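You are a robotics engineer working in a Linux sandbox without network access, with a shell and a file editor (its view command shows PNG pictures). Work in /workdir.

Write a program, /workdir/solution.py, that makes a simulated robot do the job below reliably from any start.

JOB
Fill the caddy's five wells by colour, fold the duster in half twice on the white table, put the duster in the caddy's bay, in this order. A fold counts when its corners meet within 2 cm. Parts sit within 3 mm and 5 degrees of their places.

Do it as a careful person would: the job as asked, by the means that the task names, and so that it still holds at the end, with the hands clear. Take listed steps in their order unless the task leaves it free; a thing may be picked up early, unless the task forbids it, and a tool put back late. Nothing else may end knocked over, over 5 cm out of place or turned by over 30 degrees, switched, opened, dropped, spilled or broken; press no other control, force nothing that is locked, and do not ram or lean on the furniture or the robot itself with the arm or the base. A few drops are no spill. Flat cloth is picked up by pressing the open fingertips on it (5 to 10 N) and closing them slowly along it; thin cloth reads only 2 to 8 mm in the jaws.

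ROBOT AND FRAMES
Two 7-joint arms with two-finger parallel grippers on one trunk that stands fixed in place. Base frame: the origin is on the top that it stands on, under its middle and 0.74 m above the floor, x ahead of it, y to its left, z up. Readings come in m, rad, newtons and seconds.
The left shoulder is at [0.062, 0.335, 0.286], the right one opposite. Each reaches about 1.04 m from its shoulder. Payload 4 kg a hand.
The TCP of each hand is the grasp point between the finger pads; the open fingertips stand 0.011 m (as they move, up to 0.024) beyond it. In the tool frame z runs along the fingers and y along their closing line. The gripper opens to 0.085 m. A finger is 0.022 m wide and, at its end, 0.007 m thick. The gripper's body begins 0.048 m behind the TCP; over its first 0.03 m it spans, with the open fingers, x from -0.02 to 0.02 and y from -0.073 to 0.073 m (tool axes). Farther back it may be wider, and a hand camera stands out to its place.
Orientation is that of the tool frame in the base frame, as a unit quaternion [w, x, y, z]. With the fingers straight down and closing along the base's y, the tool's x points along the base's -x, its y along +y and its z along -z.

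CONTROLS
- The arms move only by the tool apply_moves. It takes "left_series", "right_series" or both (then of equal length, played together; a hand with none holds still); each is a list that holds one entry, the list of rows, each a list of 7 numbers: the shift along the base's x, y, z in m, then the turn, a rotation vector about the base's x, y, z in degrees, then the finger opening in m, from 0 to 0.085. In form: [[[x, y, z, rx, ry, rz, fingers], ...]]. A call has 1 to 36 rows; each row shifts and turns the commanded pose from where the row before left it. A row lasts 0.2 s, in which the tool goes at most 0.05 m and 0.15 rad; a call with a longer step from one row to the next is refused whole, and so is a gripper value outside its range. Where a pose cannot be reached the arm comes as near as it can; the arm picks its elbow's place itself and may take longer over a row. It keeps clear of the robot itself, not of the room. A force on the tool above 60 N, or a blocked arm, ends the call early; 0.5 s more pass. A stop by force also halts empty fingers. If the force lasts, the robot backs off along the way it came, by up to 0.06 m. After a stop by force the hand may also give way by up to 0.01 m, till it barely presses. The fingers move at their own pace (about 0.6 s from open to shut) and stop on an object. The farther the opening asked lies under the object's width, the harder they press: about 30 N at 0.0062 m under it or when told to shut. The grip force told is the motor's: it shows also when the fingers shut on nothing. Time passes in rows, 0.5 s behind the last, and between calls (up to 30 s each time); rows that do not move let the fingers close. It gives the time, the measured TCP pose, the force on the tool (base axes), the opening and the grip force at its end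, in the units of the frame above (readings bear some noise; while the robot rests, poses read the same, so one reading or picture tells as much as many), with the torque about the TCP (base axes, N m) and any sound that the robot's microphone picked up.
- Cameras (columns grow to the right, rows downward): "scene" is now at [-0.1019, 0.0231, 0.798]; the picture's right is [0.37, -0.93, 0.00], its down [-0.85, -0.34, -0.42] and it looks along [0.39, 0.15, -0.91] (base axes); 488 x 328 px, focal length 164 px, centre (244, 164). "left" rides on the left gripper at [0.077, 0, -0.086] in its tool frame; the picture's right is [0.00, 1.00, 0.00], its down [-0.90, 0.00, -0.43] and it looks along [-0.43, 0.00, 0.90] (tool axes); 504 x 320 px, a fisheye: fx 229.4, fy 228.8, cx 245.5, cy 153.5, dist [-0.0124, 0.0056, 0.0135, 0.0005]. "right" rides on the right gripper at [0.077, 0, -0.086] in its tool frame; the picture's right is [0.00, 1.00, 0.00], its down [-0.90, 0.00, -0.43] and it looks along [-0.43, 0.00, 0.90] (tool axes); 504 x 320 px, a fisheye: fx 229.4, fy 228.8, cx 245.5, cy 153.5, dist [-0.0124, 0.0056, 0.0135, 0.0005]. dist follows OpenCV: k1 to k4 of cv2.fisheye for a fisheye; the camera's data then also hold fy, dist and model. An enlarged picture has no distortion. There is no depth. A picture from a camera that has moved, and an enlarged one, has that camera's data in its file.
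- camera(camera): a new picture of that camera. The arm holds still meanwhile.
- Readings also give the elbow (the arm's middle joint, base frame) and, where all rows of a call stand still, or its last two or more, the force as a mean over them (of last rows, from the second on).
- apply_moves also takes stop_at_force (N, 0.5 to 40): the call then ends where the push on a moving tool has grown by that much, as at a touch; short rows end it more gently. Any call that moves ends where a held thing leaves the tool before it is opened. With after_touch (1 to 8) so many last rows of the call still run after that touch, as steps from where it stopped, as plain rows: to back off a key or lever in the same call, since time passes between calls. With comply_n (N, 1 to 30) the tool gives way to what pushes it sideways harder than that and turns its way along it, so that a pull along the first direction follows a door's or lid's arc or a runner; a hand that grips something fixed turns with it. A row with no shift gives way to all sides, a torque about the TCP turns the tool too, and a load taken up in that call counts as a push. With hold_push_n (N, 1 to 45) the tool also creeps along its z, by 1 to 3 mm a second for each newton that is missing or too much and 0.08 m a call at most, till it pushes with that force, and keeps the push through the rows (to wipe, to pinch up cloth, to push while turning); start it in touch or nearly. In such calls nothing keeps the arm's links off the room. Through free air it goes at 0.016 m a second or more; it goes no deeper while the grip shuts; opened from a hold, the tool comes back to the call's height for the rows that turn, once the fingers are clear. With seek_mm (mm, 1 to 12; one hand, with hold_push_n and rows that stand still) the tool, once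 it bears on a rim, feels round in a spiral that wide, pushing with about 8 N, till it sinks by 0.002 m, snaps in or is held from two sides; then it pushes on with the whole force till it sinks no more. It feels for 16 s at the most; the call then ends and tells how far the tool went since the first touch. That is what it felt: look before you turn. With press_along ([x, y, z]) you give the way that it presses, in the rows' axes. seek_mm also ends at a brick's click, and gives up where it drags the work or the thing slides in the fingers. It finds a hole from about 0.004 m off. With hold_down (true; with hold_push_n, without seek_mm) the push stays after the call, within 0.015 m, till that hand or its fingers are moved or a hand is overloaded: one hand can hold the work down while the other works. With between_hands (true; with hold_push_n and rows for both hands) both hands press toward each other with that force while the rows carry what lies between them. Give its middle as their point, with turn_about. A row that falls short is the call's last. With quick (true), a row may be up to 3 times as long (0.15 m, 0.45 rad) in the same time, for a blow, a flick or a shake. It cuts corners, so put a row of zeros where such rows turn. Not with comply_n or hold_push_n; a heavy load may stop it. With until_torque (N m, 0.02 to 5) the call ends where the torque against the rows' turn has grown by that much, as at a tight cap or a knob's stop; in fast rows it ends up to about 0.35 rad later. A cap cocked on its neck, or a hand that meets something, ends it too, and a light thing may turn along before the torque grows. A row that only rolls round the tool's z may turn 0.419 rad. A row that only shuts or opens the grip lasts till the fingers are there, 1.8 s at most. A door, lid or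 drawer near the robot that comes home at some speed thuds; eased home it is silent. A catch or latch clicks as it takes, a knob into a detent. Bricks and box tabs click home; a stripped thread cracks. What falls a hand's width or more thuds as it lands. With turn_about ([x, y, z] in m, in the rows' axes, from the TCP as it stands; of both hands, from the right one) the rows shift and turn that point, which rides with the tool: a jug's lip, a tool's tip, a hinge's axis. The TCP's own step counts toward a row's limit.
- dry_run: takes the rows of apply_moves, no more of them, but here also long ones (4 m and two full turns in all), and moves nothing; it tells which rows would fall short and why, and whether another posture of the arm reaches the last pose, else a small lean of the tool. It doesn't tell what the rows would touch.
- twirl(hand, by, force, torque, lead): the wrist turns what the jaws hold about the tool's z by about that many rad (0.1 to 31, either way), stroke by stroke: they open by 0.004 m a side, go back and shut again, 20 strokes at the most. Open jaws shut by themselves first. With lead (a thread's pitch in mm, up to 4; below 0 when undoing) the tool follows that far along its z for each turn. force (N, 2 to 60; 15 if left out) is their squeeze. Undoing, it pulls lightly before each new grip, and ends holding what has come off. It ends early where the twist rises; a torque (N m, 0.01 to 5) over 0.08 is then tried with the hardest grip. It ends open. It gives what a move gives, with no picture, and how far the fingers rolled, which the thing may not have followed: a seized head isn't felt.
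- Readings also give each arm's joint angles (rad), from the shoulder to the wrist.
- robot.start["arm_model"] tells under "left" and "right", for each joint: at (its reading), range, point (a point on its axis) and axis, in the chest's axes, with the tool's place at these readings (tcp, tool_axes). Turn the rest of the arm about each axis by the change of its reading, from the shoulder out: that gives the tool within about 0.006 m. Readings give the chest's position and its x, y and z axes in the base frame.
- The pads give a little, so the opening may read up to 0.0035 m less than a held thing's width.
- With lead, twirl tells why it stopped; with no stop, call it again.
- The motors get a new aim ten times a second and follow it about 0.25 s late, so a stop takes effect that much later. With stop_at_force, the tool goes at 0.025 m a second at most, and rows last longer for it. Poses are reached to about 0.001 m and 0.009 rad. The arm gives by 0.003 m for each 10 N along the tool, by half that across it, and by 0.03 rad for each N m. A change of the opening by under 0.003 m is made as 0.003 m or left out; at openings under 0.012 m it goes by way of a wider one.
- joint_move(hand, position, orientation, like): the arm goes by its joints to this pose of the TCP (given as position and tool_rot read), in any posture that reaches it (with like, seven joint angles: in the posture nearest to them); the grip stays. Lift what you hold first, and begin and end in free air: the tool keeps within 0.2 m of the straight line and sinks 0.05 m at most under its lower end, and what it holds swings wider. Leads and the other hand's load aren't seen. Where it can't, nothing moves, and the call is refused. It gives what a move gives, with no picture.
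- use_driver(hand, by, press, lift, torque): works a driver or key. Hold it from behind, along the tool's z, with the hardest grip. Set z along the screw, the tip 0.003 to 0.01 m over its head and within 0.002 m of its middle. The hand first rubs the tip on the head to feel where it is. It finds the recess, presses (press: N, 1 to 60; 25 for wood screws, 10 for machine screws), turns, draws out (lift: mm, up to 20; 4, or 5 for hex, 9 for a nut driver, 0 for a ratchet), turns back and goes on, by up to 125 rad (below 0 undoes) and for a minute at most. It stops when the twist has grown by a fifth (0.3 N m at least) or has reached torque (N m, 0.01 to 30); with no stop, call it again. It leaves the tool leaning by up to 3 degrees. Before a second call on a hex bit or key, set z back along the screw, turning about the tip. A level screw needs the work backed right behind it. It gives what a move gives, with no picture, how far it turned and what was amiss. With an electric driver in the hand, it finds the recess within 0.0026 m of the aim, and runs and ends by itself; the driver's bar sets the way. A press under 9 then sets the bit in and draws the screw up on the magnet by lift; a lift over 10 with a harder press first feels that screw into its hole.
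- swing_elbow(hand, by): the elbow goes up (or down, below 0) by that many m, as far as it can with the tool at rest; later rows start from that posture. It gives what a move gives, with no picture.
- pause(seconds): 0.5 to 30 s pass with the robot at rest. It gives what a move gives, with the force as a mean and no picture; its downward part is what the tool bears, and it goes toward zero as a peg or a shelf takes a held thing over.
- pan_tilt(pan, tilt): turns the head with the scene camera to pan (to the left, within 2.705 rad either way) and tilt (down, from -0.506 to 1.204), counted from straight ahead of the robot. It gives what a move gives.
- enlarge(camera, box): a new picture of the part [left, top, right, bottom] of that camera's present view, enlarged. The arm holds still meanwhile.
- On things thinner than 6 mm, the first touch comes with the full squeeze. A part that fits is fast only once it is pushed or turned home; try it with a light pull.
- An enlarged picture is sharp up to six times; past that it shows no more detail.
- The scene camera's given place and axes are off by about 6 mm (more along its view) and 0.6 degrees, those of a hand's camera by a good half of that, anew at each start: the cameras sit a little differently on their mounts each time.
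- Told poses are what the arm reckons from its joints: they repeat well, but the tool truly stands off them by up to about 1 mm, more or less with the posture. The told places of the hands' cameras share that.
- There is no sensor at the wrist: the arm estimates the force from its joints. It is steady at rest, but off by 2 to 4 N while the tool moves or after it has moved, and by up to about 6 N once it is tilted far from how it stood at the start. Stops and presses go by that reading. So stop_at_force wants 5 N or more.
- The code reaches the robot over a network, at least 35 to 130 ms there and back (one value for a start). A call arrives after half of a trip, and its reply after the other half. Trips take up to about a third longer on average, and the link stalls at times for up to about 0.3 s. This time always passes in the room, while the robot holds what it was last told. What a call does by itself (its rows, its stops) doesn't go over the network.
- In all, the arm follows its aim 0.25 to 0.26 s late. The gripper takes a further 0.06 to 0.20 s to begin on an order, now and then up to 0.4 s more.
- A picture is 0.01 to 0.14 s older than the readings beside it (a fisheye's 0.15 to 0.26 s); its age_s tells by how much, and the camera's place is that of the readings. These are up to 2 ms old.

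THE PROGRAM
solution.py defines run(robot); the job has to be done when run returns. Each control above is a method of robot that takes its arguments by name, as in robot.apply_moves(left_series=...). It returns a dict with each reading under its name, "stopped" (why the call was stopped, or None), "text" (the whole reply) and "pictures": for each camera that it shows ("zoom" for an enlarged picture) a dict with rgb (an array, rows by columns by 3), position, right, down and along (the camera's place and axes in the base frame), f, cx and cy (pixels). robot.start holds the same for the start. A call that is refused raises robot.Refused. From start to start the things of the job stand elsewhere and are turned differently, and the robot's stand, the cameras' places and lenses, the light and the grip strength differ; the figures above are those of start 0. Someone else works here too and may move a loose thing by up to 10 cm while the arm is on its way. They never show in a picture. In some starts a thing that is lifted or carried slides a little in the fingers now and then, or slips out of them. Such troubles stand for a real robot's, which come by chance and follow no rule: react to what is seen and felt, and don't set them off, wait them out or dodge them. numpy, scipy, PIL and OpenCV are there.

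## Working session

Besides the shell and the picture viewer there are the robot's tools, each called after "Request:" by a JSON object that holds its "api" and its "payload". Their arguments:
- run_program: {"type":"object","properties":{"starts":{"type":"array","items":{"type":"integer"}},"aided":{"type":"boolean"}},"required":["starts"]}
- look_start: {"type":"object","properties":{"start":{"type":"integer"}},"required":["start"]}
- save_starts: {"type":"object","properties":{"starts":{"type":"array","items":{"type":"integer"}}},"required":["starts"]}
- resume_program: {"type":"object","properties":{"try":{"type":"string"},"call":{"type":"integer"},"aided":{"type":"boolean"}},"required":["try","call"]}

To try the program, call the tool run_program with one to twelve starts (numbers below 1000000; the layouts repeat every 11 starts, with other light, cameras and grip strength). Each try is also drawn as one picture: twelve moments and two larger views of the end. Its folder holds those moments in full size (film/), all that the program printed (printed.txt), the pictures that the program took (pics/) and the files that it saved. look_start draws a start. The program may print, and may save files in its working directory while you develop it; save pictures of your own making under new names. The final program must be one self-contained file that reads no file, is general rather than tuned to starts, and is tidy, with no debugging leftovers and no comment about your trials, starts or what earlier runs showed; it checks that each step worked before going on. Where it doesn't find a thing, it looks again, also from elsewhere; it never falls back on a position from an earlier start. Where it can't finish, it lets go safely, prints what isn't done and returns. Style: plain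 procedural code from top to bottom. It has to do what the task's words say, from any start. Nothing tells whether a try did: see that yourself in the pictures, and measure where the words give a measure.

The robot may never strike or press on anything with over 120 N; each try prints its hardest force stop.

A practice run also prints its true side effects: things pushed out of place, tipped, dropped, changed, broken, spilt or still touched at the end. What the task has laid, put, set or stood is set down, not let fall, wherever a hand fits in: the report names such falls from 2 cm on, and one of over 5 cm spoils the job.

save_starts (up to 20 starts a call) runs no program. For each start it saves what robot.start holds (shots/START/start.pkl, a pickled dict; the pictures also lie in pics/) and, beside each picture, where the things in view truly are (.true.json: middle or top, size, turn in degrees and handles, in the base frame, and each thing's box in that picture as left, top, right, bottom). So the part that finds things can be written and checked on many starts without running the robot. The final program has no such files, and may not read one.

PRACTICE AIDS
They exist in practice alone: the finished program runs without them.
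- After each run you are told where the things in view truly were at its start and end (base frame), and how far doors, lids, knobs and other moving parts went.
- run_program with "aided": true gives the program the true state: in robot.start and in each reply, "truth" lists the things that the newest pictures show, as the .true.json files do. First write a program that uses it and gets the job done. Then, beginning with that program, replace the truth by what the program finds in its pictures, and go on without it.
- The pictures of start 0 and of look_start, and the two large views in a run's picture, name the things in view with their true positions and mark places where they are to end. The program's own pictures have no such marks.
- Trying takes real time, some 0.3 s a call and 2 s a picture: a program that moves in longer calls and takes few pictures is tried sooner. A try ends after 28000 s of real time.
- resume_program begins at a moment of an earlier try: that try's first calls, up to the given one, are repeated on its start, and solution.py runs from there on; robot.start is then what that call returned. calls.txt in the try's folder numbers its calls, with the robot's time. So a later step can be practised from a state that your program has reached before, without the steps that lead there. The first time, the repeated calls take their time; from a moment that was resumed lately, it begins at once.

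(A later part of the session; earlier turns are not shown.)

```bash
cd /workdir && cat dev/c0.py dev/c1.py dev/resume.py dev/hook.py dev/lib.py
```

```text
def leaned(hand, xy, z, yaw, opening=0.0, sides=(0,)):
    for lean, side in sorted(itertools.product((0, 10, -10, 20, -20, 30, -30), sides), key=lambda a: np.hypot(*a)):
        pose = wound(hand, make_pose(xy, z, yaw, lean, side, opening))
        if posture(hand, pose)[2].min() > 0.05 and gap_to_robot(hand, pose).min() > 0.01: return pose
def pinch(hand, xy, closing, opening=0.04, force=7):
    poses = [p for p in (leaned(hand, xy, 0.03, closing + s, opening) for s in (90, -90)) if p is not None]
    pose = min(poses, key=lambda p: abs(p[4]) + 0.1 * abs(p[3] - bearing(hand, p)))
    assert travel(hand, changed(pose, z=0.1), things=S["tall"])
    move(hand, changed(pose, z=0.045))
    move(hand, changed(pose, z=0.012), step=0.004, stop_at_force=5)
    z0 = measured(hand)[2]
    play({hand: np.array([changed(S["aim"][hand], opening=o) for o in np.linspace(opening, 0, 5)])}, hold_push_n=force, press_along=[0, 0, -1])
    trace("pinch", hand, pose, z0, measured(hand)[2], width(hand))

def both(*stops, step=0.03, **options):
    now = {h: S["aim"][h] for h in HANDS}; paths = {h: [] for h in HANDS}
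    for stop in stops:
        n = max(len(line(now[h], stop[h], step)) for h in HANDS)
        for h in HANDS:
            p = np.linspace(now[h], stop[h], n + 1)[1:]; p[:, 6] = stop[h][6]; paths[h].append(p)
        now = stop
    return play({h: np.concatenate(p) for h, p in paths.items()}, **options)
def pair(x, half, z, yaw, lean=0, opening=0.0, side=0):
    return {"left": make_pose((x, half), z, yaw, lean, side, opening), "right": make_pose((x, -half), z, -yaw, lean, -side, opening)}
def unpinch(hand, opening=0.04, force=4):
    now = S["aim"][hand]
    move(hand, changed(now, z=0.012), step=0.003, stop_at_force=5)
    z0 = measured(hand)[2]
    play({hand: np.array([changed(S["aim"][hand], opening=o) for o in np.linspace(0.004, opening, 8)])}, hold_push_n=force, press_along=[0, 0, -1])
    trace("unpinch", hand, z0, measured(hand)[2], width(hand), S["now"][hand + "_force"])
def up(*hands, z=0.1):
    play({h: line(S["aim"][h], changed(S["aim"][h], z=z), 0.02) for h in hands})
def shifted(base, d, z, turn=0.0, mid=None):
    out = {}
    for h, p in base.items():
        q = changed(p, d, z=z)
        if turn:
            q[:2] = mid + d + (p[:2] - mid) @ np.array([toward(turn), toward(turn + 90)]); q[3] += turn
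        out[h] = q
    return out
def smooth(hand, xy, closing, opening=0.085, force=3):
    poses = [p for p in (leaned(hand, xy, 0.03, closing + s, 0.004) for s in (90, -90)) if p is not None]
    pose = min(poses, key=lambda p: abs(p[4]) + 0.1 * abs(p[3] - bearing(hand, p)))
    assert travel(hand, changed(pose, z=0.1), things=S["tall"])
    move(hand, changed(pose, z=0.045)); unpinch(hand, opening, force); up(hand)
def pinch_at(hand, pose, force=7):
    assert travel(hand, changed(pose, z=0.1), things=S["tall"])
    move(hand, changed(pose, z=0.045))
    move(hand, changed(pose, z=0.005), step=0.004, stop_at_force=5)
    z0 = measured(hand)[2]
    play({hand: np.array([changed(S["aim"][hand], opening=o) for o in np.linspace(pose[6], 0, 5)])}, hold_push_n=force, press_along=[0, 0, -1])
    trace("pinch", hand, pose, z0, measured(hand)[2], width(hand))
def hang_and_lay(way, end, length=0.155, step=0.015, drag=0.03, tag=""):
    base = {h: S["aim"][h].copy() for h in S["holding"]}; mid = np.mean([p[:2] for p in base.values()], axis=0)
    def to(s, z): return {h: changed(p, end + way * s - mid, z=z) for h, p in base.items()}
    def go(*stops):
        now = {h: S["aim"][h] for h in base}; paths = {h: [] for h in base}
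        for stop in stops:
            n = max(len(line(now[h], stop[h], step)) for h in base)
            for h in base: paths[h].append(np.linspace(now[h], stop[h], n + 1)[1:])
            now = stop
        return play({h: np.concatenate(p) for h, p in paths.items()})
    top = length + 0.017
    go({h: changed(p, z=top + 0.03) for h, p in base.items()}); rest(); shot("up" + tag); trace([(S["now"][h + "_force"], width(h)) for h in base])
    go(to(-0.2, top + 0.025), to(-0.19, top + 0.005), to(-0.13, top - 0.025), to(-0.07, top - 0.07), to(-drag, 0.05), to(0, 0.032)); rest(); shot("down" + tag)
    play({h: np.array([changed(S["aim"][h], opening=0.025)] * 2) for h in base}); up(*base); park(*HANDS); shot("flat" + tag); rest()
def scoop(hand, edge, inward, yaw, opening=0.04, sweep=0.5, outside=0.003, force=7, lean=0, side=0):
    """outer finger starts outside the edge; sweep = share of the closing done by the outer finger"""
    pose = make_pose(edge + inward * (opening / 2 - outside), 0.03, yaw, lean, side, opening)
    assert travel(hand, changed(pose, z=0.1), things=S["tall"])
    move(hand, changed(pose, z=0.045)); move(hand, changed(pose, z=0.005), step=0.004, stop_at_force=5)
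    z0 = measured(hand)[2]; p = S["aim"][hand]
    play({hand: np.array([changed(p, inward * (sweep - 0.5) * opening * t, opening=opening * (1 - t)) for t in [0] * 5 + list(np.linspace(0, 1, 9))])}, hold_push_n=force, press_along=[0, 0, -1])
    rest(); trace("scoop", hand, z0, measured(hand)[2], width(hand))
def jaws(tag, hand):
    p = measured(hand); return shot(tag, hand, around(p, 0.045, p[2] - 0.03, p[2] + 0.01))
def nudge(hand, xy, shift, yaw, opening=0.085, force=3):
    pose = make_pose(xy, 0.03, yaw, opening=opening)
    assert travel(hand, changed(pose, z=0.1), things=S["tall"])
    move(hand, changed(pose, z=0.04)); move(hand, changed(pose, z=0.005), step=0.004, stop_at_force=5)
    p = S["aim"][hand]
    play({hand: np.array([changed(p, shift * t) for t in (0.25, 0.5, 0.75, 1, 1)])}, hold_push_n=force, press_along=[0, 0, -1]); up(hand)
def hem_profile(pic, m, e, n):
    ts = np.arange(-0.02, 0.03, 0.0005); ss = np.arange(-0.02, 0.02, 0.001)
    places = m + ts[:, None, None] * n + ss[None, :, None] * e
    o = from_above(pic, pic["hsv"][..., 1], places, 0.002).mean(1); v = from_above(pic, pic["hsv"][..., 2], places, 0.002).mean(1)
    edge = ts[np.argmax(o > 0.5)]; trace("profile", edge, (v[ts >= edge][:40] * 100).astype(int)); return edge
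def corners_now():
    look("scene"); return true_corners()
def pinch2(hand, pose, force, rows, settle=0):
    assert travel(hand, changed(pose, z=0.08), things=S["tall"], least=0.06)
    move(hand, changed(pose, z=0.036)); move(hand, changed(pose, z=0.005), step=0.004, stop_at_force=5)
    play({hand: np.array([changed(S["aim"][hand], opening=o) for o in [pose[6]] * settle + list(np.linspace(pose[6], 0, rows))])}, hold_push_n=force, press_along=[0, 0, -1]); rest()
def refresh(end=(0.41, 0.0)):
    c = corners_now()[:, :2]; e = unit(c[1] + c[0] - c[2] - c[3]); n = np.array([e[1], -e[0]])
    a, b = (c[0] + c[1]) / 2 + 0.146 * n, c[2] + 0.146 * n
    pinch2("left", make_pose(a - 0.025 * e, 0.03, heading(e) - 180, opening=0.05), 7, 5)
    pinch2("right", make_pose(b + 0.025 * e, 0.03, heading(e), opening=0.05), 7, 5)
    def to(s, z): return pair(end[0] + s, 0.131, z, -90)
    both(to(-0.1, 0.2), to(-0.2, 0.195), to(-0.19, 0.175), to(-0.13, 0.145), to(-0.07, 0.1), to(-0.03, 0.05), to(0, 0.032), step=0.025)
    play({h: np.array([changed(S["aim"][h], opening=0.025)] * 2) for h in HANDS}); up(*HANDS)
    move("left", changed(S["aim"]["left"], (0, 0.2)))
def gather(hand, pose, high=0.12):
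    back = changed(pose, -axes_of(pose)[:, 2] * 0.1)
    assert travel(hand, back, things=S["tall"], least=back[2])
    move(hand, pose, step=0.02); rest(); jaws("open", hand)
    play({hand: np.array([changed(pose, opening=o) for o in np.linspace(pose[6], 0, 7)])}); rest(); trace("gather", width(hand))
def let_go(hand, opening=0.025):
    p = changed(S["aim"][hand], opening=opening); move(hand, p, p, p, changed(p, -axes_of(p)[:, 2] * 0.1), step=0.02)
def experiment():
    c = corners_now()[:, :2]
    e = unit(c[1] - c[2]); n = np.array([e[1], -e[0]]); m = (c[1] + c[2]) / 2
    scoop("right", m - 0.002 * n, n, heading(e), 0.042, 0.8, side=-9)
    p = S["aim"]["right"]; q = changed(p, (0, 0, 0.04)); q[5] = -30
    q[:2] += (axes_of(p)[:2, 2] - axes_of(q)[:2, 2]) * 0.024
    move("right", q, step=0.01); rest(); trace(width("right"))
    tip = q[:2] + axes_of(q)[:2, 2] * 0.024
    gather("left", make_pose(tip + 0.038 * n, 0.032, heading(n), 15, opening=0.075)); jaws("shut", "left"); trace(corners_now())
    let_go("right"); move("left", changed(S["aim"]["left"], (0, 0, 0.005)))
    a = S["aim"]["left"][:2]
    gather("right", make_pose(a - 0.052 * n, 0.033, heading(n) + 180, 20, opening=0.06)); jaws("shut", "right"); trace(corners_now())
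    let_go("left", 0.04)
    pinch_at("left", make_pose(a + 0.09 * n, 0.03, heading(n), 10, opening=0.06)); rest(); trace(width("left"))
    S["holding"] = HANDS
    hang_and_lay(e, m + 0.076 * n + 0.1 * e, tag="2", length=0.15)

# ---- practice only: go on from a saved state
def restore(robot):
    import glob, pickle
    for f in ["/workdir/runs/" + r for r in open("/workdir/dev/states.txt").read().split()]:
        try: d = pickle.load(open(f, "rb"))
        except Exception: continue
        n = d.get("now")
        if n and abs(n["time_s"] - robot.start["time_s"]) < 4 and all(np.allclose(n[h + "_position"], robot.start[h + "_position"], atol=0.002) for h in HANDS):
            S.clear(); S.update(d); S["robot"] = robot; S["now"] = robot.start
            _T["n"] = d["calls"]; trace("restored", f)
            return
    raise RuntimeError("no state at %s" % robot.start["time_s"])
def run(robot):
    restore(robot)
    try:
        experiment()
    except Stuck as trouble:
        print("Not done:", trouble)
def true_corners():
    return np.array(_T["truth"]["duster"]["own_corners"])
def shot(tag, camera="scene", points=None):
    if points is None and camera == "scene": points = [[x, y, 0] for x in (0.03, 0.5) for y in (-0.33, 0.33)]
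    pic = look(camera, points)
    _T["k"] = _T.get("k", 0) + 1
    cv2.imwrite("s%02d_%s.png" % (_T["k"], tag), pic["rgb"][:, :, ::-1])
    t = _T["truth"].get("duster", {})
    trace("shot", _T["k"], tag, t.get("own_corners"), t.get("lies_open"), t.get("top_z"))
    import pickle
    pickle.dump((tag, {k: v for k, v in pic.items() if k not in ("hsv", "balanced")}, t, S["white"].get(camera)), open("s%02d.pk" % _T["k"], "wb"))
    return pic
def adopt(robot, f):
    import pickle
    d = pickle.load(open("/workdir/runs/" + f + "/end.pkl", "rb"))
    S.clear(); S.update(d); S["robot"] = robot; S["now"] = robot.start
    rest()
    for h in HANDS:
        S["aim"][h] = make_pose((0, 0), 0, 0, opening=S["now"][h + "_width"] if S["now"][h + "_width"] > 0.012 and S["now"][h + "_grip_force"] < 5 else 0.0); resync(h)
def run(robot):
    names = open("/workdir/dev/states.txt").read().split()
    if names[0] == "adopt": adopt(robot, names[1])
    else: restore(robot)
    try:
        experiment()
    except Stuck as trouble:
        print("Not done:", trouble)


# ---- practice only
import time as _time
_LOG = open("log.txt", "w")
_T = {"t": 0, "n": 0, "truth": {}, "t0": _time.time()}
np.set_printoptions(precision=4, suppress=True, linewidth=200)
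def trace(*a):
    print("[%d %.0fs]" % (_T["n"], _T["t"]), *[round(float(x), 4) if isinstance(x, (float, np.floating)) else x for x in a], file=_LOG, flush=True)
class _Robot:
    def __init__(self, robot):
        self._r = robot; self.start = robot.start; self.Refused = robot.Refused
        self._see(robot.start)
    def _see(self, r):
        _T["t"] = r.get("time_s", _T["t"])
        for t in r.get("truth", []) or []:
            old = _T["truth"].get(t["name"])
            _T["truth"][t["name"]] = t
    def __getattr__(self, name):
        def call(**kw):
            try:
                r = getattr(self._r, name)(**kw)
            except self._r.Refused as e:
                trace("REFUSED", name, str(e)[:300]); raise
            _T["n"] += 1
            self._see(r)
            if name == "dry_run":
                if "fall short" in r["text"]: trace("DRY", r["text"][:200])
            elif r.get("stopped") and "stop_at_force" not in kw: trace("STOP", name, r["stopped"][:150])
            elif name == "apply_moves":
                extra = [l for l in r["text"].split("\n") if "short" in l or "sound" in l or "heard" in l]
                if extra: trace("NOTE", extra)
            if name in ("camera", "enlarge") and "truth" in r:
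                import json
                with open("truth.jsonl", "a") as f: f.write(json.dumps({"n": _T["n"], "t": _T["t"], "pos": [float(x) for x in list(r["pictures"].values())[0]["position"]], "truth": r["truth"]}) + "\n")
            return r
        return call
def dump(name):
    import pickle
    def slim(p): return {k: v for k, v in p.items() if k not in ("hsv", "balanced") and k not in HUES}
    d = {k: v for k, v in S.items() if k not in ("robot", "landmarks", "head saw")}
    d["lens"] = {k: slim(v) for k, v in S["lens"].items()}
    d["calls"] = _T["n"]
    pickle.dump(d, open(name + ".pkl", "wb"))
_run = run
def run(robot):
    try:
        _run(_Robot(robot))
    finally:
        dump("end")
        trace("END wall", _time.time() - _T["t0"], "cpu", _time.process_time())
import json,glob,pickle,os,sys
for f in sorted(glob.glob('/workdir/src/*.py')): exec(compile(open(f).read(),f,'exec'))
def reset():
    S['mount']={c:np.zeros(6) for c in ('left','right','scene')}; S['white']={}
reset()
def load(png,camera=None):
    j=json.load(open(png[:-4]+'.json')); j['rgb']=cv2.imread(png)[:,:,::-1].copy()
    camera=camera or ('scene' if j['position'][2]>0.75 else 'left')
    return prepare(j,camera)
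def save(name,im):
    if im.dtype!=np.uint8: im=(np.clip(im,0,1)*255).astype(np.uint8)
    cv2.imwrite('/workdir/pics/'+name+'.png',im[:,:,::-1] if im.ndim==3 else im)
def grid(ims,cols):
    H=max(i.shape[0] for i in ims);W=max(i.shape[1] for i in ims)
    cols=min(cols,len(ims));rows=(len(ims)+cols-1)//cols
    m=np.zeros((rows*H,cols*W,3),np.uint8)
    for k,i in enumerate(ims):
        if i.dtype!=np.uint8: i=(np.clip(i,0,1)*255).astype(np.uint8)
        if i.ndim==2: i=np.dstack([i]*3)
        r,c=divmod(k,cols);m[r*H:r*H+i.shape[0],c*W:c*W+i.shape[1]]=i
    return m
def trace(*a): pass
```

```bash
cd /workdir && cat src/c_see.py src/d_table.py src/z_run.py
```

```text
# ---------------------------------------------------------------- cameras and colours

HUES = {"purple": 262, "yellow": 49, "green": 130, "red": 0, "blue": 220, "orange": 25}
HUE_SPREAD = {"purple": 22, "yellow": 12, "green": 35, "red": 12, "blue": 18, "orange": 14}


def camera_pose(pic):
    """Place and axes (rows: right, down, along) of a picture's camera, with its mount's correction."""
    axes = np.array([pic["right"], pic["down"], pic["along"]], float)
    fix = S["mount"][pic["camera"]]
    return pic["position"] + fix[:3] @ axes, Rotation.from_rotvec(fix[3:]).as_matrix() @ axes


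def bend(pic, theta):
    k = pic["dist"]
    t2 = theta * theta
    return theta * (1 + t2 * (k[0] + t2 * (k[1] + t2 * (k[2] + t2 * k[3]))))


def project(pic, points):
    """Pixels (column, row) of points given in the base frame."""
    place, axes = pic["pose"]
    c = (np.asarray(points, float) - place) @ axes.T
    if pic.get("model") == "fisheye":
        r = np.hypot(c[..., 0], c[..., 1]) + 1e-12
        scale = bend(pic, np.minimum(np.arctan2(r, c[..., 2]), 1.5)) / r
    else:
        scale = 1 / np.maximum(c[..., 2], 1e-6)
    return c[..., :2] * scale[..., None] * [pic["f"], pic.get("fy", pic["f"])] + pic["middle"]


def rays(pic, pixels):
    """Unit directions in the base frame of the lines of sight through pixels."""
    m = (np.asarray(pixels, float) - pic["middle"]) / [pic["f"], pic.get("fy", pic["f"])]
    r = np.linalg.norm(m, axis=-1) + 1e-12
    theta = np.arctan(r)
    if pic.get("model") == "fisheye":
        theta = r.copy()
        for _ in range(6):
            theta = theta * r / bend(pic, theta)
    d = np.concatenate([m * (np.sin(theta) / r)[..., None], np.cos(theta)[..., None]], axis=-1)
    return d @ pic["pose"][1]


def on_level(pic, pixels, z):
    """Where the lines of sight through pixels meet the level z."""
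    d, place = rays(pic, pixels), pic["pose"][0]
    return place + d * ((z - place[2]) / np.minimum(d[..., 2], -1e-3))[..., None]


def sample(image, pixels, outside=0.0):
    return ndimage.map_coordinates(image, [pixels[..., 1], pixels[..., 0]], order=1, cval=outside)


def prepare(pic, camera):
    """Adds to a picture its corrected pose and its white-balanced hue, saturation and value."""
    pic = dict(pic, camera=camera, middle=np.array([pic["cx"], pic["cy"]]) - 0.5)
    pic["pose"] = camera_pose(pic)
    rgb = cv2.GaussianBlur(pic["rgb"].astype(np.float32), (0, 0), 0.6) + 1
    top = rgb.max(2)
    pale = 1 - rgb.min(2) / top < 0.25
    if camera not in S["white"] and pale.sum() > 500:
        white = np.median(rgb[pale & (top >= np.percentile(top[pale], 60))], axis=0)
        S["white"][camera] = white / white.mean()
    pic["balanced"] = (rgb / S["white"].get(camera, 1.0) / 255).astype(np.float32)
    pic["hsv"] = cv2.cvtColor(pic["balanced"], cv2.COLOR_RGB2HSV)
    return pic


def colour_map(pic, colour):
    """How much each pixel is of the colour, from 0 to 1."""
    if colour not in pic:
        h, s, v = np.moveaxis(pic["hsv"], 2, 0)
        near = np.clip(2.5 * (1.2 - np.abs(wrap(h - HUES[colour])) / HUE_SPREAD[colour]), 0, 1)
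        pale = {"orange": 0.42, "yellow": 0.3, "green": 0.1}.get(colour, 0.17)
        dark = 0.14 if colour == "yellow" else 0.06
        pic[colour] = near * np.clip((s - pale) / 0.17, 0, 1) * np.clip((v - dark) / 0.06, 0, 1)
    return pic[colour]


def look(camera, points=None):
    """A new picture; with points, an enlarged one of the part of the view that holds them."""
    if points is None:
        return prepare(S["robot"].camera(camera=camera)["pictures"][camera], camera)
    lens = S["lens"][camera]
    place, axes = camera_pose(lens)
    if camera != "scene":
        turn = measured_axes(camera) @ lens["tool"].T
        place, axes = S["now"][camera + "_position"] + turn @ (place - lens["tcp"]), axes @ turn.T
    pixels = project(dict(lens, pose=(place, axes)), np.reshape(points, (-1, 3)))
    size = np.array(lens["rgb"].shape[1::-1])
    low, high = np.clip(pixels.min(0), 0, size - 40), np.clip(pixels.max(0), 40, size)
    middle, half = (low + high) / 2, np.maximum(high - low, 40) / 2
    box = np.concatenate([np.maximum(middle - half, 0), np.minimum(middle + half, size)])
    reply = S["robot"].enlarge(camera=camera, box=[int(round(edge)) for edge in box])
    return prepare(reply["pictures"]["zoom"], camera)


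def around(xy, reach, low=0.0, high=0.0):
    """Points on the rims of an upright cylinder."""
    ring = np.asarray(xy)[:2] + reach * toward(np.arange(0, 360, 15)).T
    return np.array([at(p, z) for z in (low, high) for p in ring])


def from_above(pic, image, places, z=0.0, outside=0.0):
    """What image shows at places (an array of x, y) on the level z."""
    points = np.concatenate([places, np.full(places.shape[:-1] + (1,), z)], axis=-1)
    return sample(image, project(pic, points), outside)


def square(middle, reach, cell):
    steps = np.arange(-reach, reach + cell / 2, cell)
    return np.dstack(np.meshgrid(middle[0] + steps, middle[1] + steps, indexing="ij"))


def climb(score, start, steps):
    """The parameters near start at which score is highest."""
    start, steps = np.asarray(start, float), np.asarray(steps, float)
    simplex = np.vstack([np.zeros(len(start)), np.eye(len(start))])
    best = optimize.minimize(lambda u: -score(start + u * steps), simplex[0], method="Nelder-Mead",
                             options={"initial_simplex": simplex, "xatol": 0.02, "fatol": 1e-3})
    return start + best.x * steps, -best.fun


def calibrate(camera, sightings):
    """Corrects a camera's mount from sightings (picture, pixel, key, z, place or None)."""
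    keys = sorted({key for _, _, key, _, place in sightings if place is None})
    first = [next(on_level(p, pixel, z)[:2] for p, pixel, k, z, _ in sightings if k == key) for key in keys]
    prior = np.array([0.006] * 3 + [0.01] * 3) * (1.0 if camera == "scene" else 0.6)

    def misses(u):
        S["mount"][camera] = u[:6]
        out = [u[:6] / prior]
        for pic, pixel, key, z, place in sightings:
            pic["pose"] = camera_pose(pic)
            place = u[6:].reshape(-1, 2)[keys.index(key)] if place is None else place
            out.append((on_level(pic, pixel, z)[:2] - place) / 0.0007)
        return np.concatenate(out)

    start = np.concatenate([S["mount"][camera]] + first)
    best = optimize.least_squares(misses, start, loss="soft_l1" if keys else "cauchy", f_scale=3.0, x_scale=0.001).x
    misses(best)
    return dict(zip(keys, best[6:].reshape(-1, 2)))


def view(hand, target, distance, slant, turns):
    """Brings the hand's camera to look at target, slant off the vertical, from the first turn that fits."""
    outward = heading(np.asarray(target[:2]) - S["shoulder"][hand][:2])
    for turn in turns:
        pose = make_pose((0, 0), 0, outward + turn, slant - 18.0)
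        eye = target + distance * at(toward(pose[3]) * np.sin(np.radians(slant)), np.cos(np.radians(slant)))
        pose[:3] = eye - axes_of(pose) @ [0.077, 0, -0.086]
        pose = wound(hand, pose)
        if fits(hand, pose, obstacles(), gap=0.02):
            park(other(hand))
            if travel(hand, pose):
                rest()
                return True
    return False


# ---------------------------------------------------------------- the table and what stands on it

LEAFLET = (0.42, 0.134, 0.265)  # the length of its sloping face, how far back the top edge is, and how high


def obstacles(but=None, duster=True):
    """What the tools have to keep clear of, as rows (x, y, radius, height)."""
    rows = [S["tall"], S["heap"]] if duster else [S["tall"]]
    if S["wells"]:
        rows.append(bay_walls())
    for part in PARTS:
        colour = part["colour"]
        if colour in S["wells"]:
            top = WELL_FLOOR + part["height"] if colour in S["filled"] else WELL_TOP
            rows.append([[*S["wells"][colour], part["radius"] + 0.005, top]])
        if colour in S["loose"] and colour != but:
            foot, axis = S["loose"][colour]
            top = part["height"] if axis[2] > 0.7 else 2 * part["radius"]
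            rows.append([[*(foot + axis * part["height"] * t)[:2], part["radius"], top] for t in (0, 0.5, 1)])
    return np.vstack(rows)


def note_heap(pic):
    """Notes where the duster lies, as a thing to keep clear of."""
    cells = MAP[::2, ::2]
    seen = from_above(pic, colour_map(pic, "orange"), cells, 0.025) > 0.5
    places = cells[seen & (cells[..., 0] > -0.1) & (cells[..., 0] < 0.55) & (np.abs(cells[..., 1]) < 0.45)]
    S["heap"] = np.column_stack([places, np.full(len(places), 0.012), np.full(len(places), 0.075)])


def on_leaflet(stands, spots):
    """Points of the leaflet's face for its stands (x, y, heading); spots are (across, up), 0 to 1 on the face."""
    stands = np.atleast_2d(stands)
    front = toward(stands[:, 2]).T[:, None]
    across, up = spots[:, :1] - 0.5, spots[:, 1:]
    flat = stands[:, None, :2] + front * LEAFLET[1] * (0.5 - up) + front[..., ::-1] * [-1, 1] * LEAFLET[0] * across
    return np.concatenate([flat, np.broadcast_to(LEAFLET[2] * up, flat.shape[:2] + (1,))], axis=2)


def find_leaflet(pic, value):
    """Where the leaflet stands (x, y, the heading of its face), by its print and then by its outline."""
    paper = ndimage.grey_closing(value, 9)
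    plain = ndimage.minimum_filter(pic["hsv"][..., 1], 9) < 0.13
    printed = (paper - value > 0.1 * paper) & (paper > 0.78) & plain & (ndimage.maximum_filter(colour_map(pic, "orange"), 7) < 0.3)
    dense = np.clip(ndimage.uniform_filter(printed.astype(float), 11) / 0.15, 0, 1)
    inside = np.array(list(itertools.product(np.linspace(0.06, 0.94, 7), np.linspace(0.1, 0.9, 4))))
    rim = np.array([spot for t in np.linspace(0.04, 0.96, 16) for spot in ((t, 0), (t, 1), (0, t), (1, t))])
    outward = ((rim == 1) * 1.0 - (rim == 0)) / [LEAFLET[0], LEAFLET[2]]

    def shown(image, stands, spots):
        return sample(image, project(pic, on_leaflet(stands, spots)))

    def edges(stand):
        steps = [shown(value, stand, rim + outward * d) for d in (-0.004, 0.004)]
        return np.sqrt(np.minimum(np.abs(steps[0] - steps[1]), 0.25)).mean()

    stands = np.array([(x, y, turn + 180 * (x > 0.2)) for x in np.arange(-0.25, 0.56, 0.02)
                       for y in np.arange(-0.7, 0.71, 0.03) for turn in range(-56, 57, 8)])
    scores = shown(dense, stands, inside).mean(1) - shown(dense, stands, (rim + 0.04 * outward)[::5]).mean(1)
    rough = stands[np.argmax(scores)]
    near = rough + list(itertools.product(np.arange(-0.03, 0.031, 0.006), np.arange(-0.04, 0.041, 0.008), range(-8, 9, 2)))
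    stand, clear = climb(edges, max(near, key=edges), [0.003, 0.004, 1])
    trace("leaflet", rough, scores.max(), stand, clear)
    return stand if scores.max() > 0.35 else None


def survey_table(pic):
    """Finds the table's far edge, a wall behind it if there is one, and the standing leaflet."""
    pic["pose"] = camera_pose(pic)
    note_heap(pic)
    places = np.dstack(np.meshgrid(np.arange(0.1, 0.85, 0.0025), np.arange(-0.25, 0.25, 0.0025), indexing="ij"))
    x = places[..., 0]
    saturation, value = (from_above(pic, pic["hsv"][..., k], places) for k in (1, 2))
    white = np.median(value[(x < 0.35) & (saturation < 0.15)])
    duster = (from_above(pic, colour_map(pic, "orange"), places) > 0.3) & (x < 0.4)
    top = ((saturation < 0.15) & (value > 0.7 * white) | duster).mean(1)
    S["edge"] = x[np.argmax((top < 0.4) & (x[:, 0] > 0.3)), 0] - 0.005

    board = ndimage.grey_closing(value, 9)
    wall = (board - value > 0.13 * board)[(x > S["edge"] + 0.1) & (value > 0)].mean() > 0.03
    rows = [[S["edge"] + 0.015, y, 0.015, 1.0] for y in np.arange(-0.9, 0.9, 0.02)] if wall else []
    S["wall"], S["leaflet"] = wall, find_leaflet(pic, pic["hsv"][..., 2] / white)
    if S["leaflet"] is not None:
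        spots = np.array(list(itertools.product(np.linspace(0, 1, 22), np.linspace(-0.04, 1, 14))))
        spots = np.vstack([spots, [(t, up) for t in np.linspace(0, 1, 22) for up in (1.2, 1.4)]])
        rows += [[x, y, 0.006, min(z + 0.02, 0.275)] for x, y, z in on_leaflet(S["leaflet"], spots)[0]]
    S["tall"] = np.reshape(rows, (-1, 4))
    trace("table", S["edge"], wall)


def drop_risk(poses, load):
    """What a slip on this way would cost: falls from high up, near an edge or onto other things."""
    xy = poses[:, :2]
    things = obstacles()
    things = things[things[:, 3] < 0.5]
    beside = (np.linalg.norm(xy[:, None] - things[:, :2], axis=2) - things[:, 2]).min(1)
    brink = 0 if S["wall"] else np.clip((xy[:, 0] - S["edge"] + 0.14) / 0.1, 0, 2) ** 2
    fall = poses[:, 2] - load
    return np.sum(fall * 25 + np.clip(1 - beside / 0.06, 0, 1) * 3 + brink * (2 + fall * 60))


# ---------------------------------------------------------------- the job

def begin(robot):
    start = robot.start
    S.clear()
    S.update(robot=robot, now=start, aim={}, shoulder={}, lens={}, white={}, wells={}, loose={}, filled=set(),
             mount={camera: np.zeros(6) for camera in HANDS + ("scene",)},
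             tall=np.zeros((0, 4)), heap=np.zeros((0, 4)))
    S["ruled out"] = []
    for hand in HANDS:
        joints = np.array(start["arm_model"][hand]["point"]) + start["chest position"]
        S["shoulder"][hand] = at(joints[0], joints[1, 2])
        S["aim"][hand] = make_pose((0, 0), 0, 0)
        resync(hand)
        S["lens"][hand] = prepare(start["pictures"][hand], hand)
        S["lens"][hand].update(tcp=np.array(start[hand + "_position"]), tool=measured_axes(hand))
    S["white"].clear()


def run(robot):
    begin(robot)
    try:
        for hand in HANDS:
            now = S["aim"][hand]
            move(hand, changed(now, z=0.39))
            park(hand)
        S["now"] = robot.pan_tilt(pan=0.0, tilt=1.2)
        S["lens"]["scene"] = look("scene")
        table = look("scene", [[x, y, 0] for x in (-0.2, 0.8) for y in (-0.75, 0.75)])
        survey_table(table)
        locate_caddy()
        trace("wells", S["wells"])
        calibrate_on_wells()
        trace("wells", S["wells"], S["mount"][S["near"]])
        survey(PARTS)
        calibrate_on_parts()
        survey_table(table)
        fill_wells()
        park(S["near"])
    except Stuck as trouble:
        print("Not done:", trouble)
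```

```bash
cd /workdir && cat src/e_find.py
```

```text
# ---------------------------------------------------------------- finding the parts and their wells

# A part's shape is a stack of sections (top, lower radius, upper radius, paint), in mm. A label
# covers only one side of its section. grip is the height at which the part is taken.
PLAIN, LABEL, PAINTED = 0, 1, 2
PARTS = (
    dict(name="glue stick", colour="purple", radius=0.0125, height=0.092, grip=0.054,
         shape=((33, 12.2, 12.2, PAINTED), (54, 12.2, 12.2, LABEL), (62, 12.2, 12.2, PAINTED), (92, 12.5, 12.5, PLAIN))),
    dict(name="oil bottle", colour="yellow", radius=0.014, height=0.088, grip=0.047,
         shape=((25, 13.8, 13.8, PAINTED), (47, 13.8, 13.8, LABEL), (54, 14, 14, PAINTED), (59, 14, 10, PAINTED),
                (69, 7, 7, PLAIN), (88, 2.7, 2.7, PLAIN))),
    dict(name="nozzle tube", colour="green", radius=0.011, height=0.062, grip=0.049,
         shape=((27, 10.4, 10.4, PAINTED), (44, 10.4, 10.4, LABEL), (47, 10.4, 10.4, PAINTED), (61.5, 11, 11, PAINTED))),
    dict(name="paste bottle", colour="red", radius=0.012, height=0.070, grip=0.047,
         shape=((25, 12, 12, PAINTED), (47, 12, 12, LABEL), (53, 12, 12, PAINTED), (56, 12, 10, PAINTED), (70, 9, 9, PLAIN))),
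    dict(name="grease pot", colour="blue", radius=0.0185, height=0.050, grip=0.046,
         shape=((15, 17.8, 17.8, PAINTED), (31, 17.8, 17.8, LABEL), (49.5, 18.5, 18.5, PAINTED))),
)
WELL_TOP, WELL_FLOOR = 0.022, 0.004
BAY = np.array([0.206, 0.2])
CIRCLE = toward(np.arange(0, 360, 10)).T


def rim_likeness(pic, part, places):
    """For a square of places, how much the picture looks like the rim of the part's well round each."""
    bright = colour_map(pic, part["colour"]) * pic["hsv"][..., 2]
    bright = bright / (np.percentile(bright[bright > 0.03], 90) if (bright > 0.03).any() else 1.0)
    cell = places[1, 0, 0] - places[0, 0, 0]
    size = int(0.028 / cell)
    distance = np.hypot(*np.mgrid[-size:size + 1, -size:size + 1]) * cell
    rings = [np.exp(-((distance - part["radius"] - 0.003 - off) / max(cell, 0.0008)) ** 2) for off in (0, -0.0032, 0.0032)]
    kernel = sum(weight * ring / ring.sum() for ring, weight in zip(rings, (1, -0.5, -0.5)))
    return cv2.filter2D(from_above(pic, bright, places, WELL_TOP), -1, kernel)


def find_well(pic, part, middle, reach):
    """Middle of the rim of the part's well near middle, and how clearly it shows."""
    for half, cell in ((reach, 0.001 if reach < 0.2 else 0.002), (0.003, 0.00025)):
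        places = square(middle, half + 0.028, cell)
        near = np.abs(places - middle).max(2) <= half
        likeness = np.where(near, rim_likeness(pic, part, places), -1)
        middle = places.reshape(-1, 2)[np.argmax(likeness)]
    return middle, likeness.max()


def refind_wells(pic):
    """Finds the row of wells again, shifted and turned as a whole; tells whether it showed."""
    middle = np.mean(list(S["wells"].values()), axis=0)
    places = square(middle, 0.24, 0.002)
    maps = {part["colour"]: np.clip(rim_likeness(pic, part, places), 0, 0.4) for part in PARTS}
    best = (0.0, None)
    for turn in np.arange(-30, 30.1, 1.0):
        turning = np.array([toward(turn), toward(turn + 90)])
        arms = {colour: (xy - middle) @ turning for colour, xy in S["wells"].items()}
        total = sum(ndimage.shift(maps[colour], -arm / 0.002, order=1) for colour, arm in arms.items())
        if total.max() > best[0]:
            best = total.max(), {colour: places.reshape(-1, 2)[np.argmax(total)] + arm for colour, arm in arms.items()}
    trace("refind", best)
    if best[0] > 0.5:
        S["wells"] = best[1]
    return best[0] > 0.5


def find_row(pic, middle, reach):
    """The five wells, if the picture shows them in a row."""
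    found = {part["colour"]: find_well(pic, part, middle, reach) for part in PARTS}
    places = np.array([xy for xy, _ in found.values()])
    spread = np.linalg.svd(places - places.mean(0), compute_uv=False)
    if min(score for _, score in found.values()) > 0.12 and spread[0] < 0.2 and spread[1] < 0.012:
        return {colour: xy for colour, (xy, _) in found.items()}
    return None


def locate_caddy():
    """Finds the wells and picks the arm that works at them."""
    for places in ([None], [(0.15, 0.55), (0.35, 0.55), (0.0, 0.62), (0.25, 0.7)]):
        for place, hand in itertools.product(places, HANDS):
            s = np.array([1, 1 if hand == "left" else -1])
            if place is None or view(hand, at(place * s, 0), 0.48, 5, (0, 40, -40)):
                wells = find_row(look(hand), np.array([0.17, 0.55]) * s, 0.32)
                if wells:
                    S["near"], S["wells"] = hand, wells
                    return
    raise Stuck("the caddy's wells were not found")


def calibrate_on_wells():
    """Looks at the wells from three sides, which gives their places and the hand camera's mount."""
    hand = S["near"]
    middle = at(np.mean(list(S["wells"].values()), axis=0), WELL_TOP)
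    sightings = []
    for distance, slant, turns in ((0.3, 10, (-75, -55, -35)), (0.3, 10, (75, 55, 35)), (0.24, 40, (10, 30, -10))):
        if any(view(hand, middle, distance + farther, slant, turns) for farther in (0.0, 0.08, 0.16)):
            pic = look(hand, [around(xy, 0.035, 0, WELL_TOP) for xy in S["wells"].values()])
            for part in PARTS:
                xy, score = find_well(pic, part, S["wells"][part["colour"]], 0.13)
                if score > 0.25:
                    sightings.append((pic, project(pic, at(xy, WELL_TOP)), part["colour"], WELL_TOP, None))
    S["wells"].update(calibrate(hand, sightings))


def outlines(pic, part, foot, axis):
    """The part's sections as the picture would show them, (outline, paint), the farthest first."""
    across = unit(np.cross(axis, [1, 0, 0] if abs(axis[0]) < 0.8 else [0, 1, 0]))
    rim = CIRCLE @ [across, np.cross(axis, across)]
    shape = np.array(part["shape"], float)
    tops = shape[:, 0] / 1000
    levels = np.column_stack([np.append(0.0005, tops[:-1]), tops])
    points = foot + levels[..., None, None] * axis + shape[:, 1:3, None, None] / 1000 * rim
    pixels = np.clip(project(pic, points), -2000, 2000).reshape(len(shape), -1, 2).astype(np.float32)
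    eye = (pic["pose"][0] - foot) @ axis
    order = np.argsort(-np.abs(np.clip(eye, levels[:, 0], levels[:, 1]) - eye))
    return [(cv2.convexHull(pixels[k])[:, 0], int(shape[k, 3])) for k in order]


def overlap(pic, part, foot, axis):
    """How well the part, at foot and along axis, matches its colour in the picture (0 to 1)."""
    sections = outlines(pic, part, foot, axis)
    pixels = np.vstack([outline for outline, paint in sections if paint != PLAIN])
    margin = 3 + 0.12 * np.ptp(pixels, axis=0).max()
    low = np.clip(pixels.min(0) - margin, 0, None).astype(int)
    high = np.minimum(pixels.max(0) + margin, pic["rgb"].shape[1::-1]).astype(int)
    if (high - low).min() < 3:
        return 0.0
    fine = 6 if (high - low).max() < 50 else 3 if (high - low).max() < 150 else 1
    model = np.zeros((*((high - low)[::-1] * fine), 3), np.uint8)
    for outline, paint in sections:
        corners = np.round(((outline - low + 0.5) * fine - 0.5) * 16).astype(np.int32)
        cv2.fillConvexPoly(model, corners, (255 * (paint == PAINTED), 255 * (paint == LABEL), 0), 8, 4)
    model = cv2.resize(model, tuple(int(n) for n in high - low), interpolation=cv2.INTER_AREA) / np.float32(255)
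    seen = colour_map(pic, part["colour"])[low[1]:high[1], low[0]:high[0]]
    painted, allowed = model[..., 0], model[..., 0] + model[..., 1]
    wrong = np.maximum(painted - seen, 0).sum() + np.maximum(seen - allowed, 0).sum()
    right = np.minimum(painted, seen).sum()
    return right / (right + wrong + 1.0)


def middle_of(part):
    """Height of the middle of the part's coloured body."""
    return max(top for top, _, _, paint in part["shape"] if paint == PAINTED) / 2000


def placed(part, middle, turn=0.0, tilt=0.0):
    """Foot and axis of the part with its body's middle at middle, tilted toward the heading turn."""
    axis = at(toward(turn) * np.sin(np.radians(tilt)), np.cos(np.radians(tilt)))
    return np.asarray(middle) - axis * middle_of(part), axis


def upright(axis):
    return axis[2] > 0.97


def bay_frame():
    """The bay's middle and its axes: along the row of wells, and away from it to the right."""
    first, last = S["wells"]["purple"], S["wells"]["blue"]
    along = unit(last - first)
    axes = np.array([along, [along[1], -along[0]]])
    return first + [0.088, 0.138] @ axes, axes


def bay_walls():
    middle, axes = bay_frame()
    steps = np.linspace(-1, 1, 27)
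    spots = np.array([spot for t in steps for spot in ((t, -1), (t, 1), (-1, t), (1, t))]) * (BAY / 2 + 0.0025)
    return [[*xy, 0.003, WELL_TOP] for xy in middle + spots @ axes]


def ground(xy):
    """Height of what a part stands on at xy: the table or the floor of the caddy's bay."""
    middle, axes = bay_frame()
    return WELL_FLOOR if np.all(np.abs(axes @ (xy[:2] - middle)) < BAY / 2) else 0.0


def fit_lying(pics, part, middle):
    """The best match of the part lying flat at middle's height: (x, y, z, heading of its top) and the score."""
    def match(u):
        return np.mean([overlap(pic, part, *placed(part, at(u, middle[2]), u[2], 90)) for pic in pics])

    turn = max(range(0, 180, 15), key=lambda a: match([*middle[:2], a]))
    u, score = max((climb(match, [*middle[:2], a], [0.005, 0.005, 8]) for a in (turn, turn + 180)), key=lambda fit: fit[1])
    return [*u[:2], middle[2], u[2]], score


def find_part(pic, part, middle, reach):
    """The best match of the part, standing or lying, near middle: (score, foot, axis)."""
    colour = part["colour"]
    seen = ndimage.binary_closing(colour_map(pic, colour) > 0.5, iterations=2)
    _, _, stats, centres = cv2.connectedComponentsWithStats(seen.astype(np.uint8))
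    best = (0.0, None, None)
    for index in 1 + np.argsort(-stats[1:, cv2.CC_STAT_AREA])[:12]:
        xy = on_level(pic, centres[index], middle_of(part))[:2]
        full = max(cv2.contourArea(outline) for outline, _ in outlines(pic, part, at(xy, 0), UP))
        ruled_out = any(np.linalg.norm(xy - place) < 0.022 for place in [S["wells"][colour]] + S["ruled out"])
        if ruled_out or np.linalg.norm(xy - middle[:2]) > reach or not 0.15 < stats[index, cv2.CC_STAT_AREA] / (full + 1) < 5:
            continue
        level = ground(xy)
        xy, score = climb(lambda u: overlap(pic, part, at(u, level), UP), xy, [0.004, 0.004])
        best = max(best, (score, at(xy, level), UP), key=lambda match: match[0])
        if score < 0.8:
            u, score = fit_lying([pic], part, on_level(pic, centres[index], level + part["radius"]))
            best = max(best, (score - 0.08, *placed(part, u[:3], u[3], 90)), key=lambda match: match[0])
    return best


def note_parts(pic, middle, reach, but=None):
    """Notes the loose parts that the picture shows."""
    for part in PARTS:
        if part["colour"] not in S["filled"] and part["colour"] != but:
            score, foot, axis = find_part(pic, part, middle, reach)
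            trace("survey", pic["camera"], part["colour"], score, foot, axis)
            if score > (0.6 if part["colour"] in S["loose"] else 0.42):
                S["loose"][part["colour"]] = foot, axis


def survey(wanted):
    """Looks where the loose parts and the duster are, from more places until the wanted ones are found."""
    def found():
        return all(part["colour"] in S["loose"] or part["colour"] in S["filled"] for part in wanted)

    middle = np.array([0.22, 0.0])
    for aside in (False, True):
        if aside:
            park(*HANDS)
        pic = look("scene", [[x, y, 0] for x in (-0.04, 0.52) for y in (-0.36, 0.36)])
        note_heap(pic)
        note_parts(pic, middle, 0.4)
        if found():
            return
    places = [(0.13, 0.0), bay_frame()[0], (0.3, 0.25), (0.3, -0.25), (0.4, 0.0), (0.0, 0.15), (0.0, -0.15)]
    for hand in (S["near"], other(S["near"])):
        for place in places:
            if view(hand, at(place, 0), 0.33, 25, (0, 40, -40, 80, -80, 120, -120)):
                note_parts(look(hand), np.array(place), 0.3)
                if found():
                    break
        park(hand)
        if found():
            return


def study_fallen(part):
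    """Measures from two sides how a part lies that is not upright; tells whether that went well."""
    colour = part["colour"]
    foot, axis = S["loose"][colour]
    middle = foot + axis * middle_of(part)
    hand, pics, sights = S["near"], [], []
    for turns in ((-50, -80, -20, -110), (50, 80, 20, 110), (0, 130, -130)):
        if len(pics) < 2 and any(view(hand, middle, distance, 30, turns) for distance in (0.2, 0.3)):
            score, foot, axis = find_part(look(hand), part, middle, 0.15)
            if score > 0.25:
                middle = foot + axis * middle_of(part)
                pics.append(look(hand, around(middle, 0.06, 0, 0.06)))
                sights.append((pics[-1]["pose"][0], unit(middle - pics[-1]["pose"][0])))
    if len(pics) < 2:
        return False
    planes = [np.eye(3) - np.outer(way, way) for _, way in sights]
    crossing = np.linalg.solve(sum(planes), sum(plane @ eye for plane, (eye, _) in zip(planes, sights)))

    def match(u):
        return np.mean([overlap(pic, part, *placed(part, u[:3], u[3], u[4])) for pic in pics])

    flat, score = fit_lying(pics, part, at(middle, ground(middle) + part["radius"]))
    matches = [([*flat, 90], score + 0.03)]
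    if score < 0.88:
        for tilt in (5, 35, 65, 90):
            turn = max(range(0, 360, 20), key=lambda a: match([*crossing, a, tilt]))
            for start in ([*crossing, turn, tilt], [*crossing, turn + 180, 180 - max(tilt, 70)]):
                matches.append(climb(match, start, [0.005, 0.005, 0.005, 8, 8]))
    u, score = max(matches, key=lambda fit: fit[1])
    trace("fallen", colour, matches[0], u, score)
    S["loose"][colour] = placed(part, u[:3], u[3], u[4])
    return score > 0.55


def calibrate_on_parts():
    """Corrects the other two cameras by the standing parts, as the near hand's camera measures them."""
    middle = at(np.mean([foot for foot, _ in S["loose"].values()], axis=0), 0)
    places = {}
    for camera in (S["near"], "scene", other(S["near"])):
        if camera == "scene":
            park(*HANDS)
        elif not any(view(camera, middle, distance, 15, (0, 30, -30, 60, -60)) for distance in (0.38, 0.3, 0.45)):
            continue
        sightings = []
        for part in PARTS:
            colour = part["colour"]
            if colour in S["loose"] and (camera == S["near"] or colour in places):
                foot = S["loose"][colour][0]
                pic = look(camera, around(foot, 0.06, 0, 0.07))
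                score, foot, axis = find_part(pic, part, foot, 0.04)
                trace("landmark", camera, colour, score, foot)
                if score > 0.7 and upright(axis) and camera == S["near"]:
                    places[colour], S["loose"][colour] = foot[:2], (foot, axis)
                elif score > 0.7 and upright(axis):
                    sightings.append((pic, project(pic, foot + UP * middle_of(part)), colour, middle_of(part), places[colour]))
        if sightings:
            calibrate(camera, sightings)
            trace("mount", camera, S["mount"][camera])
```

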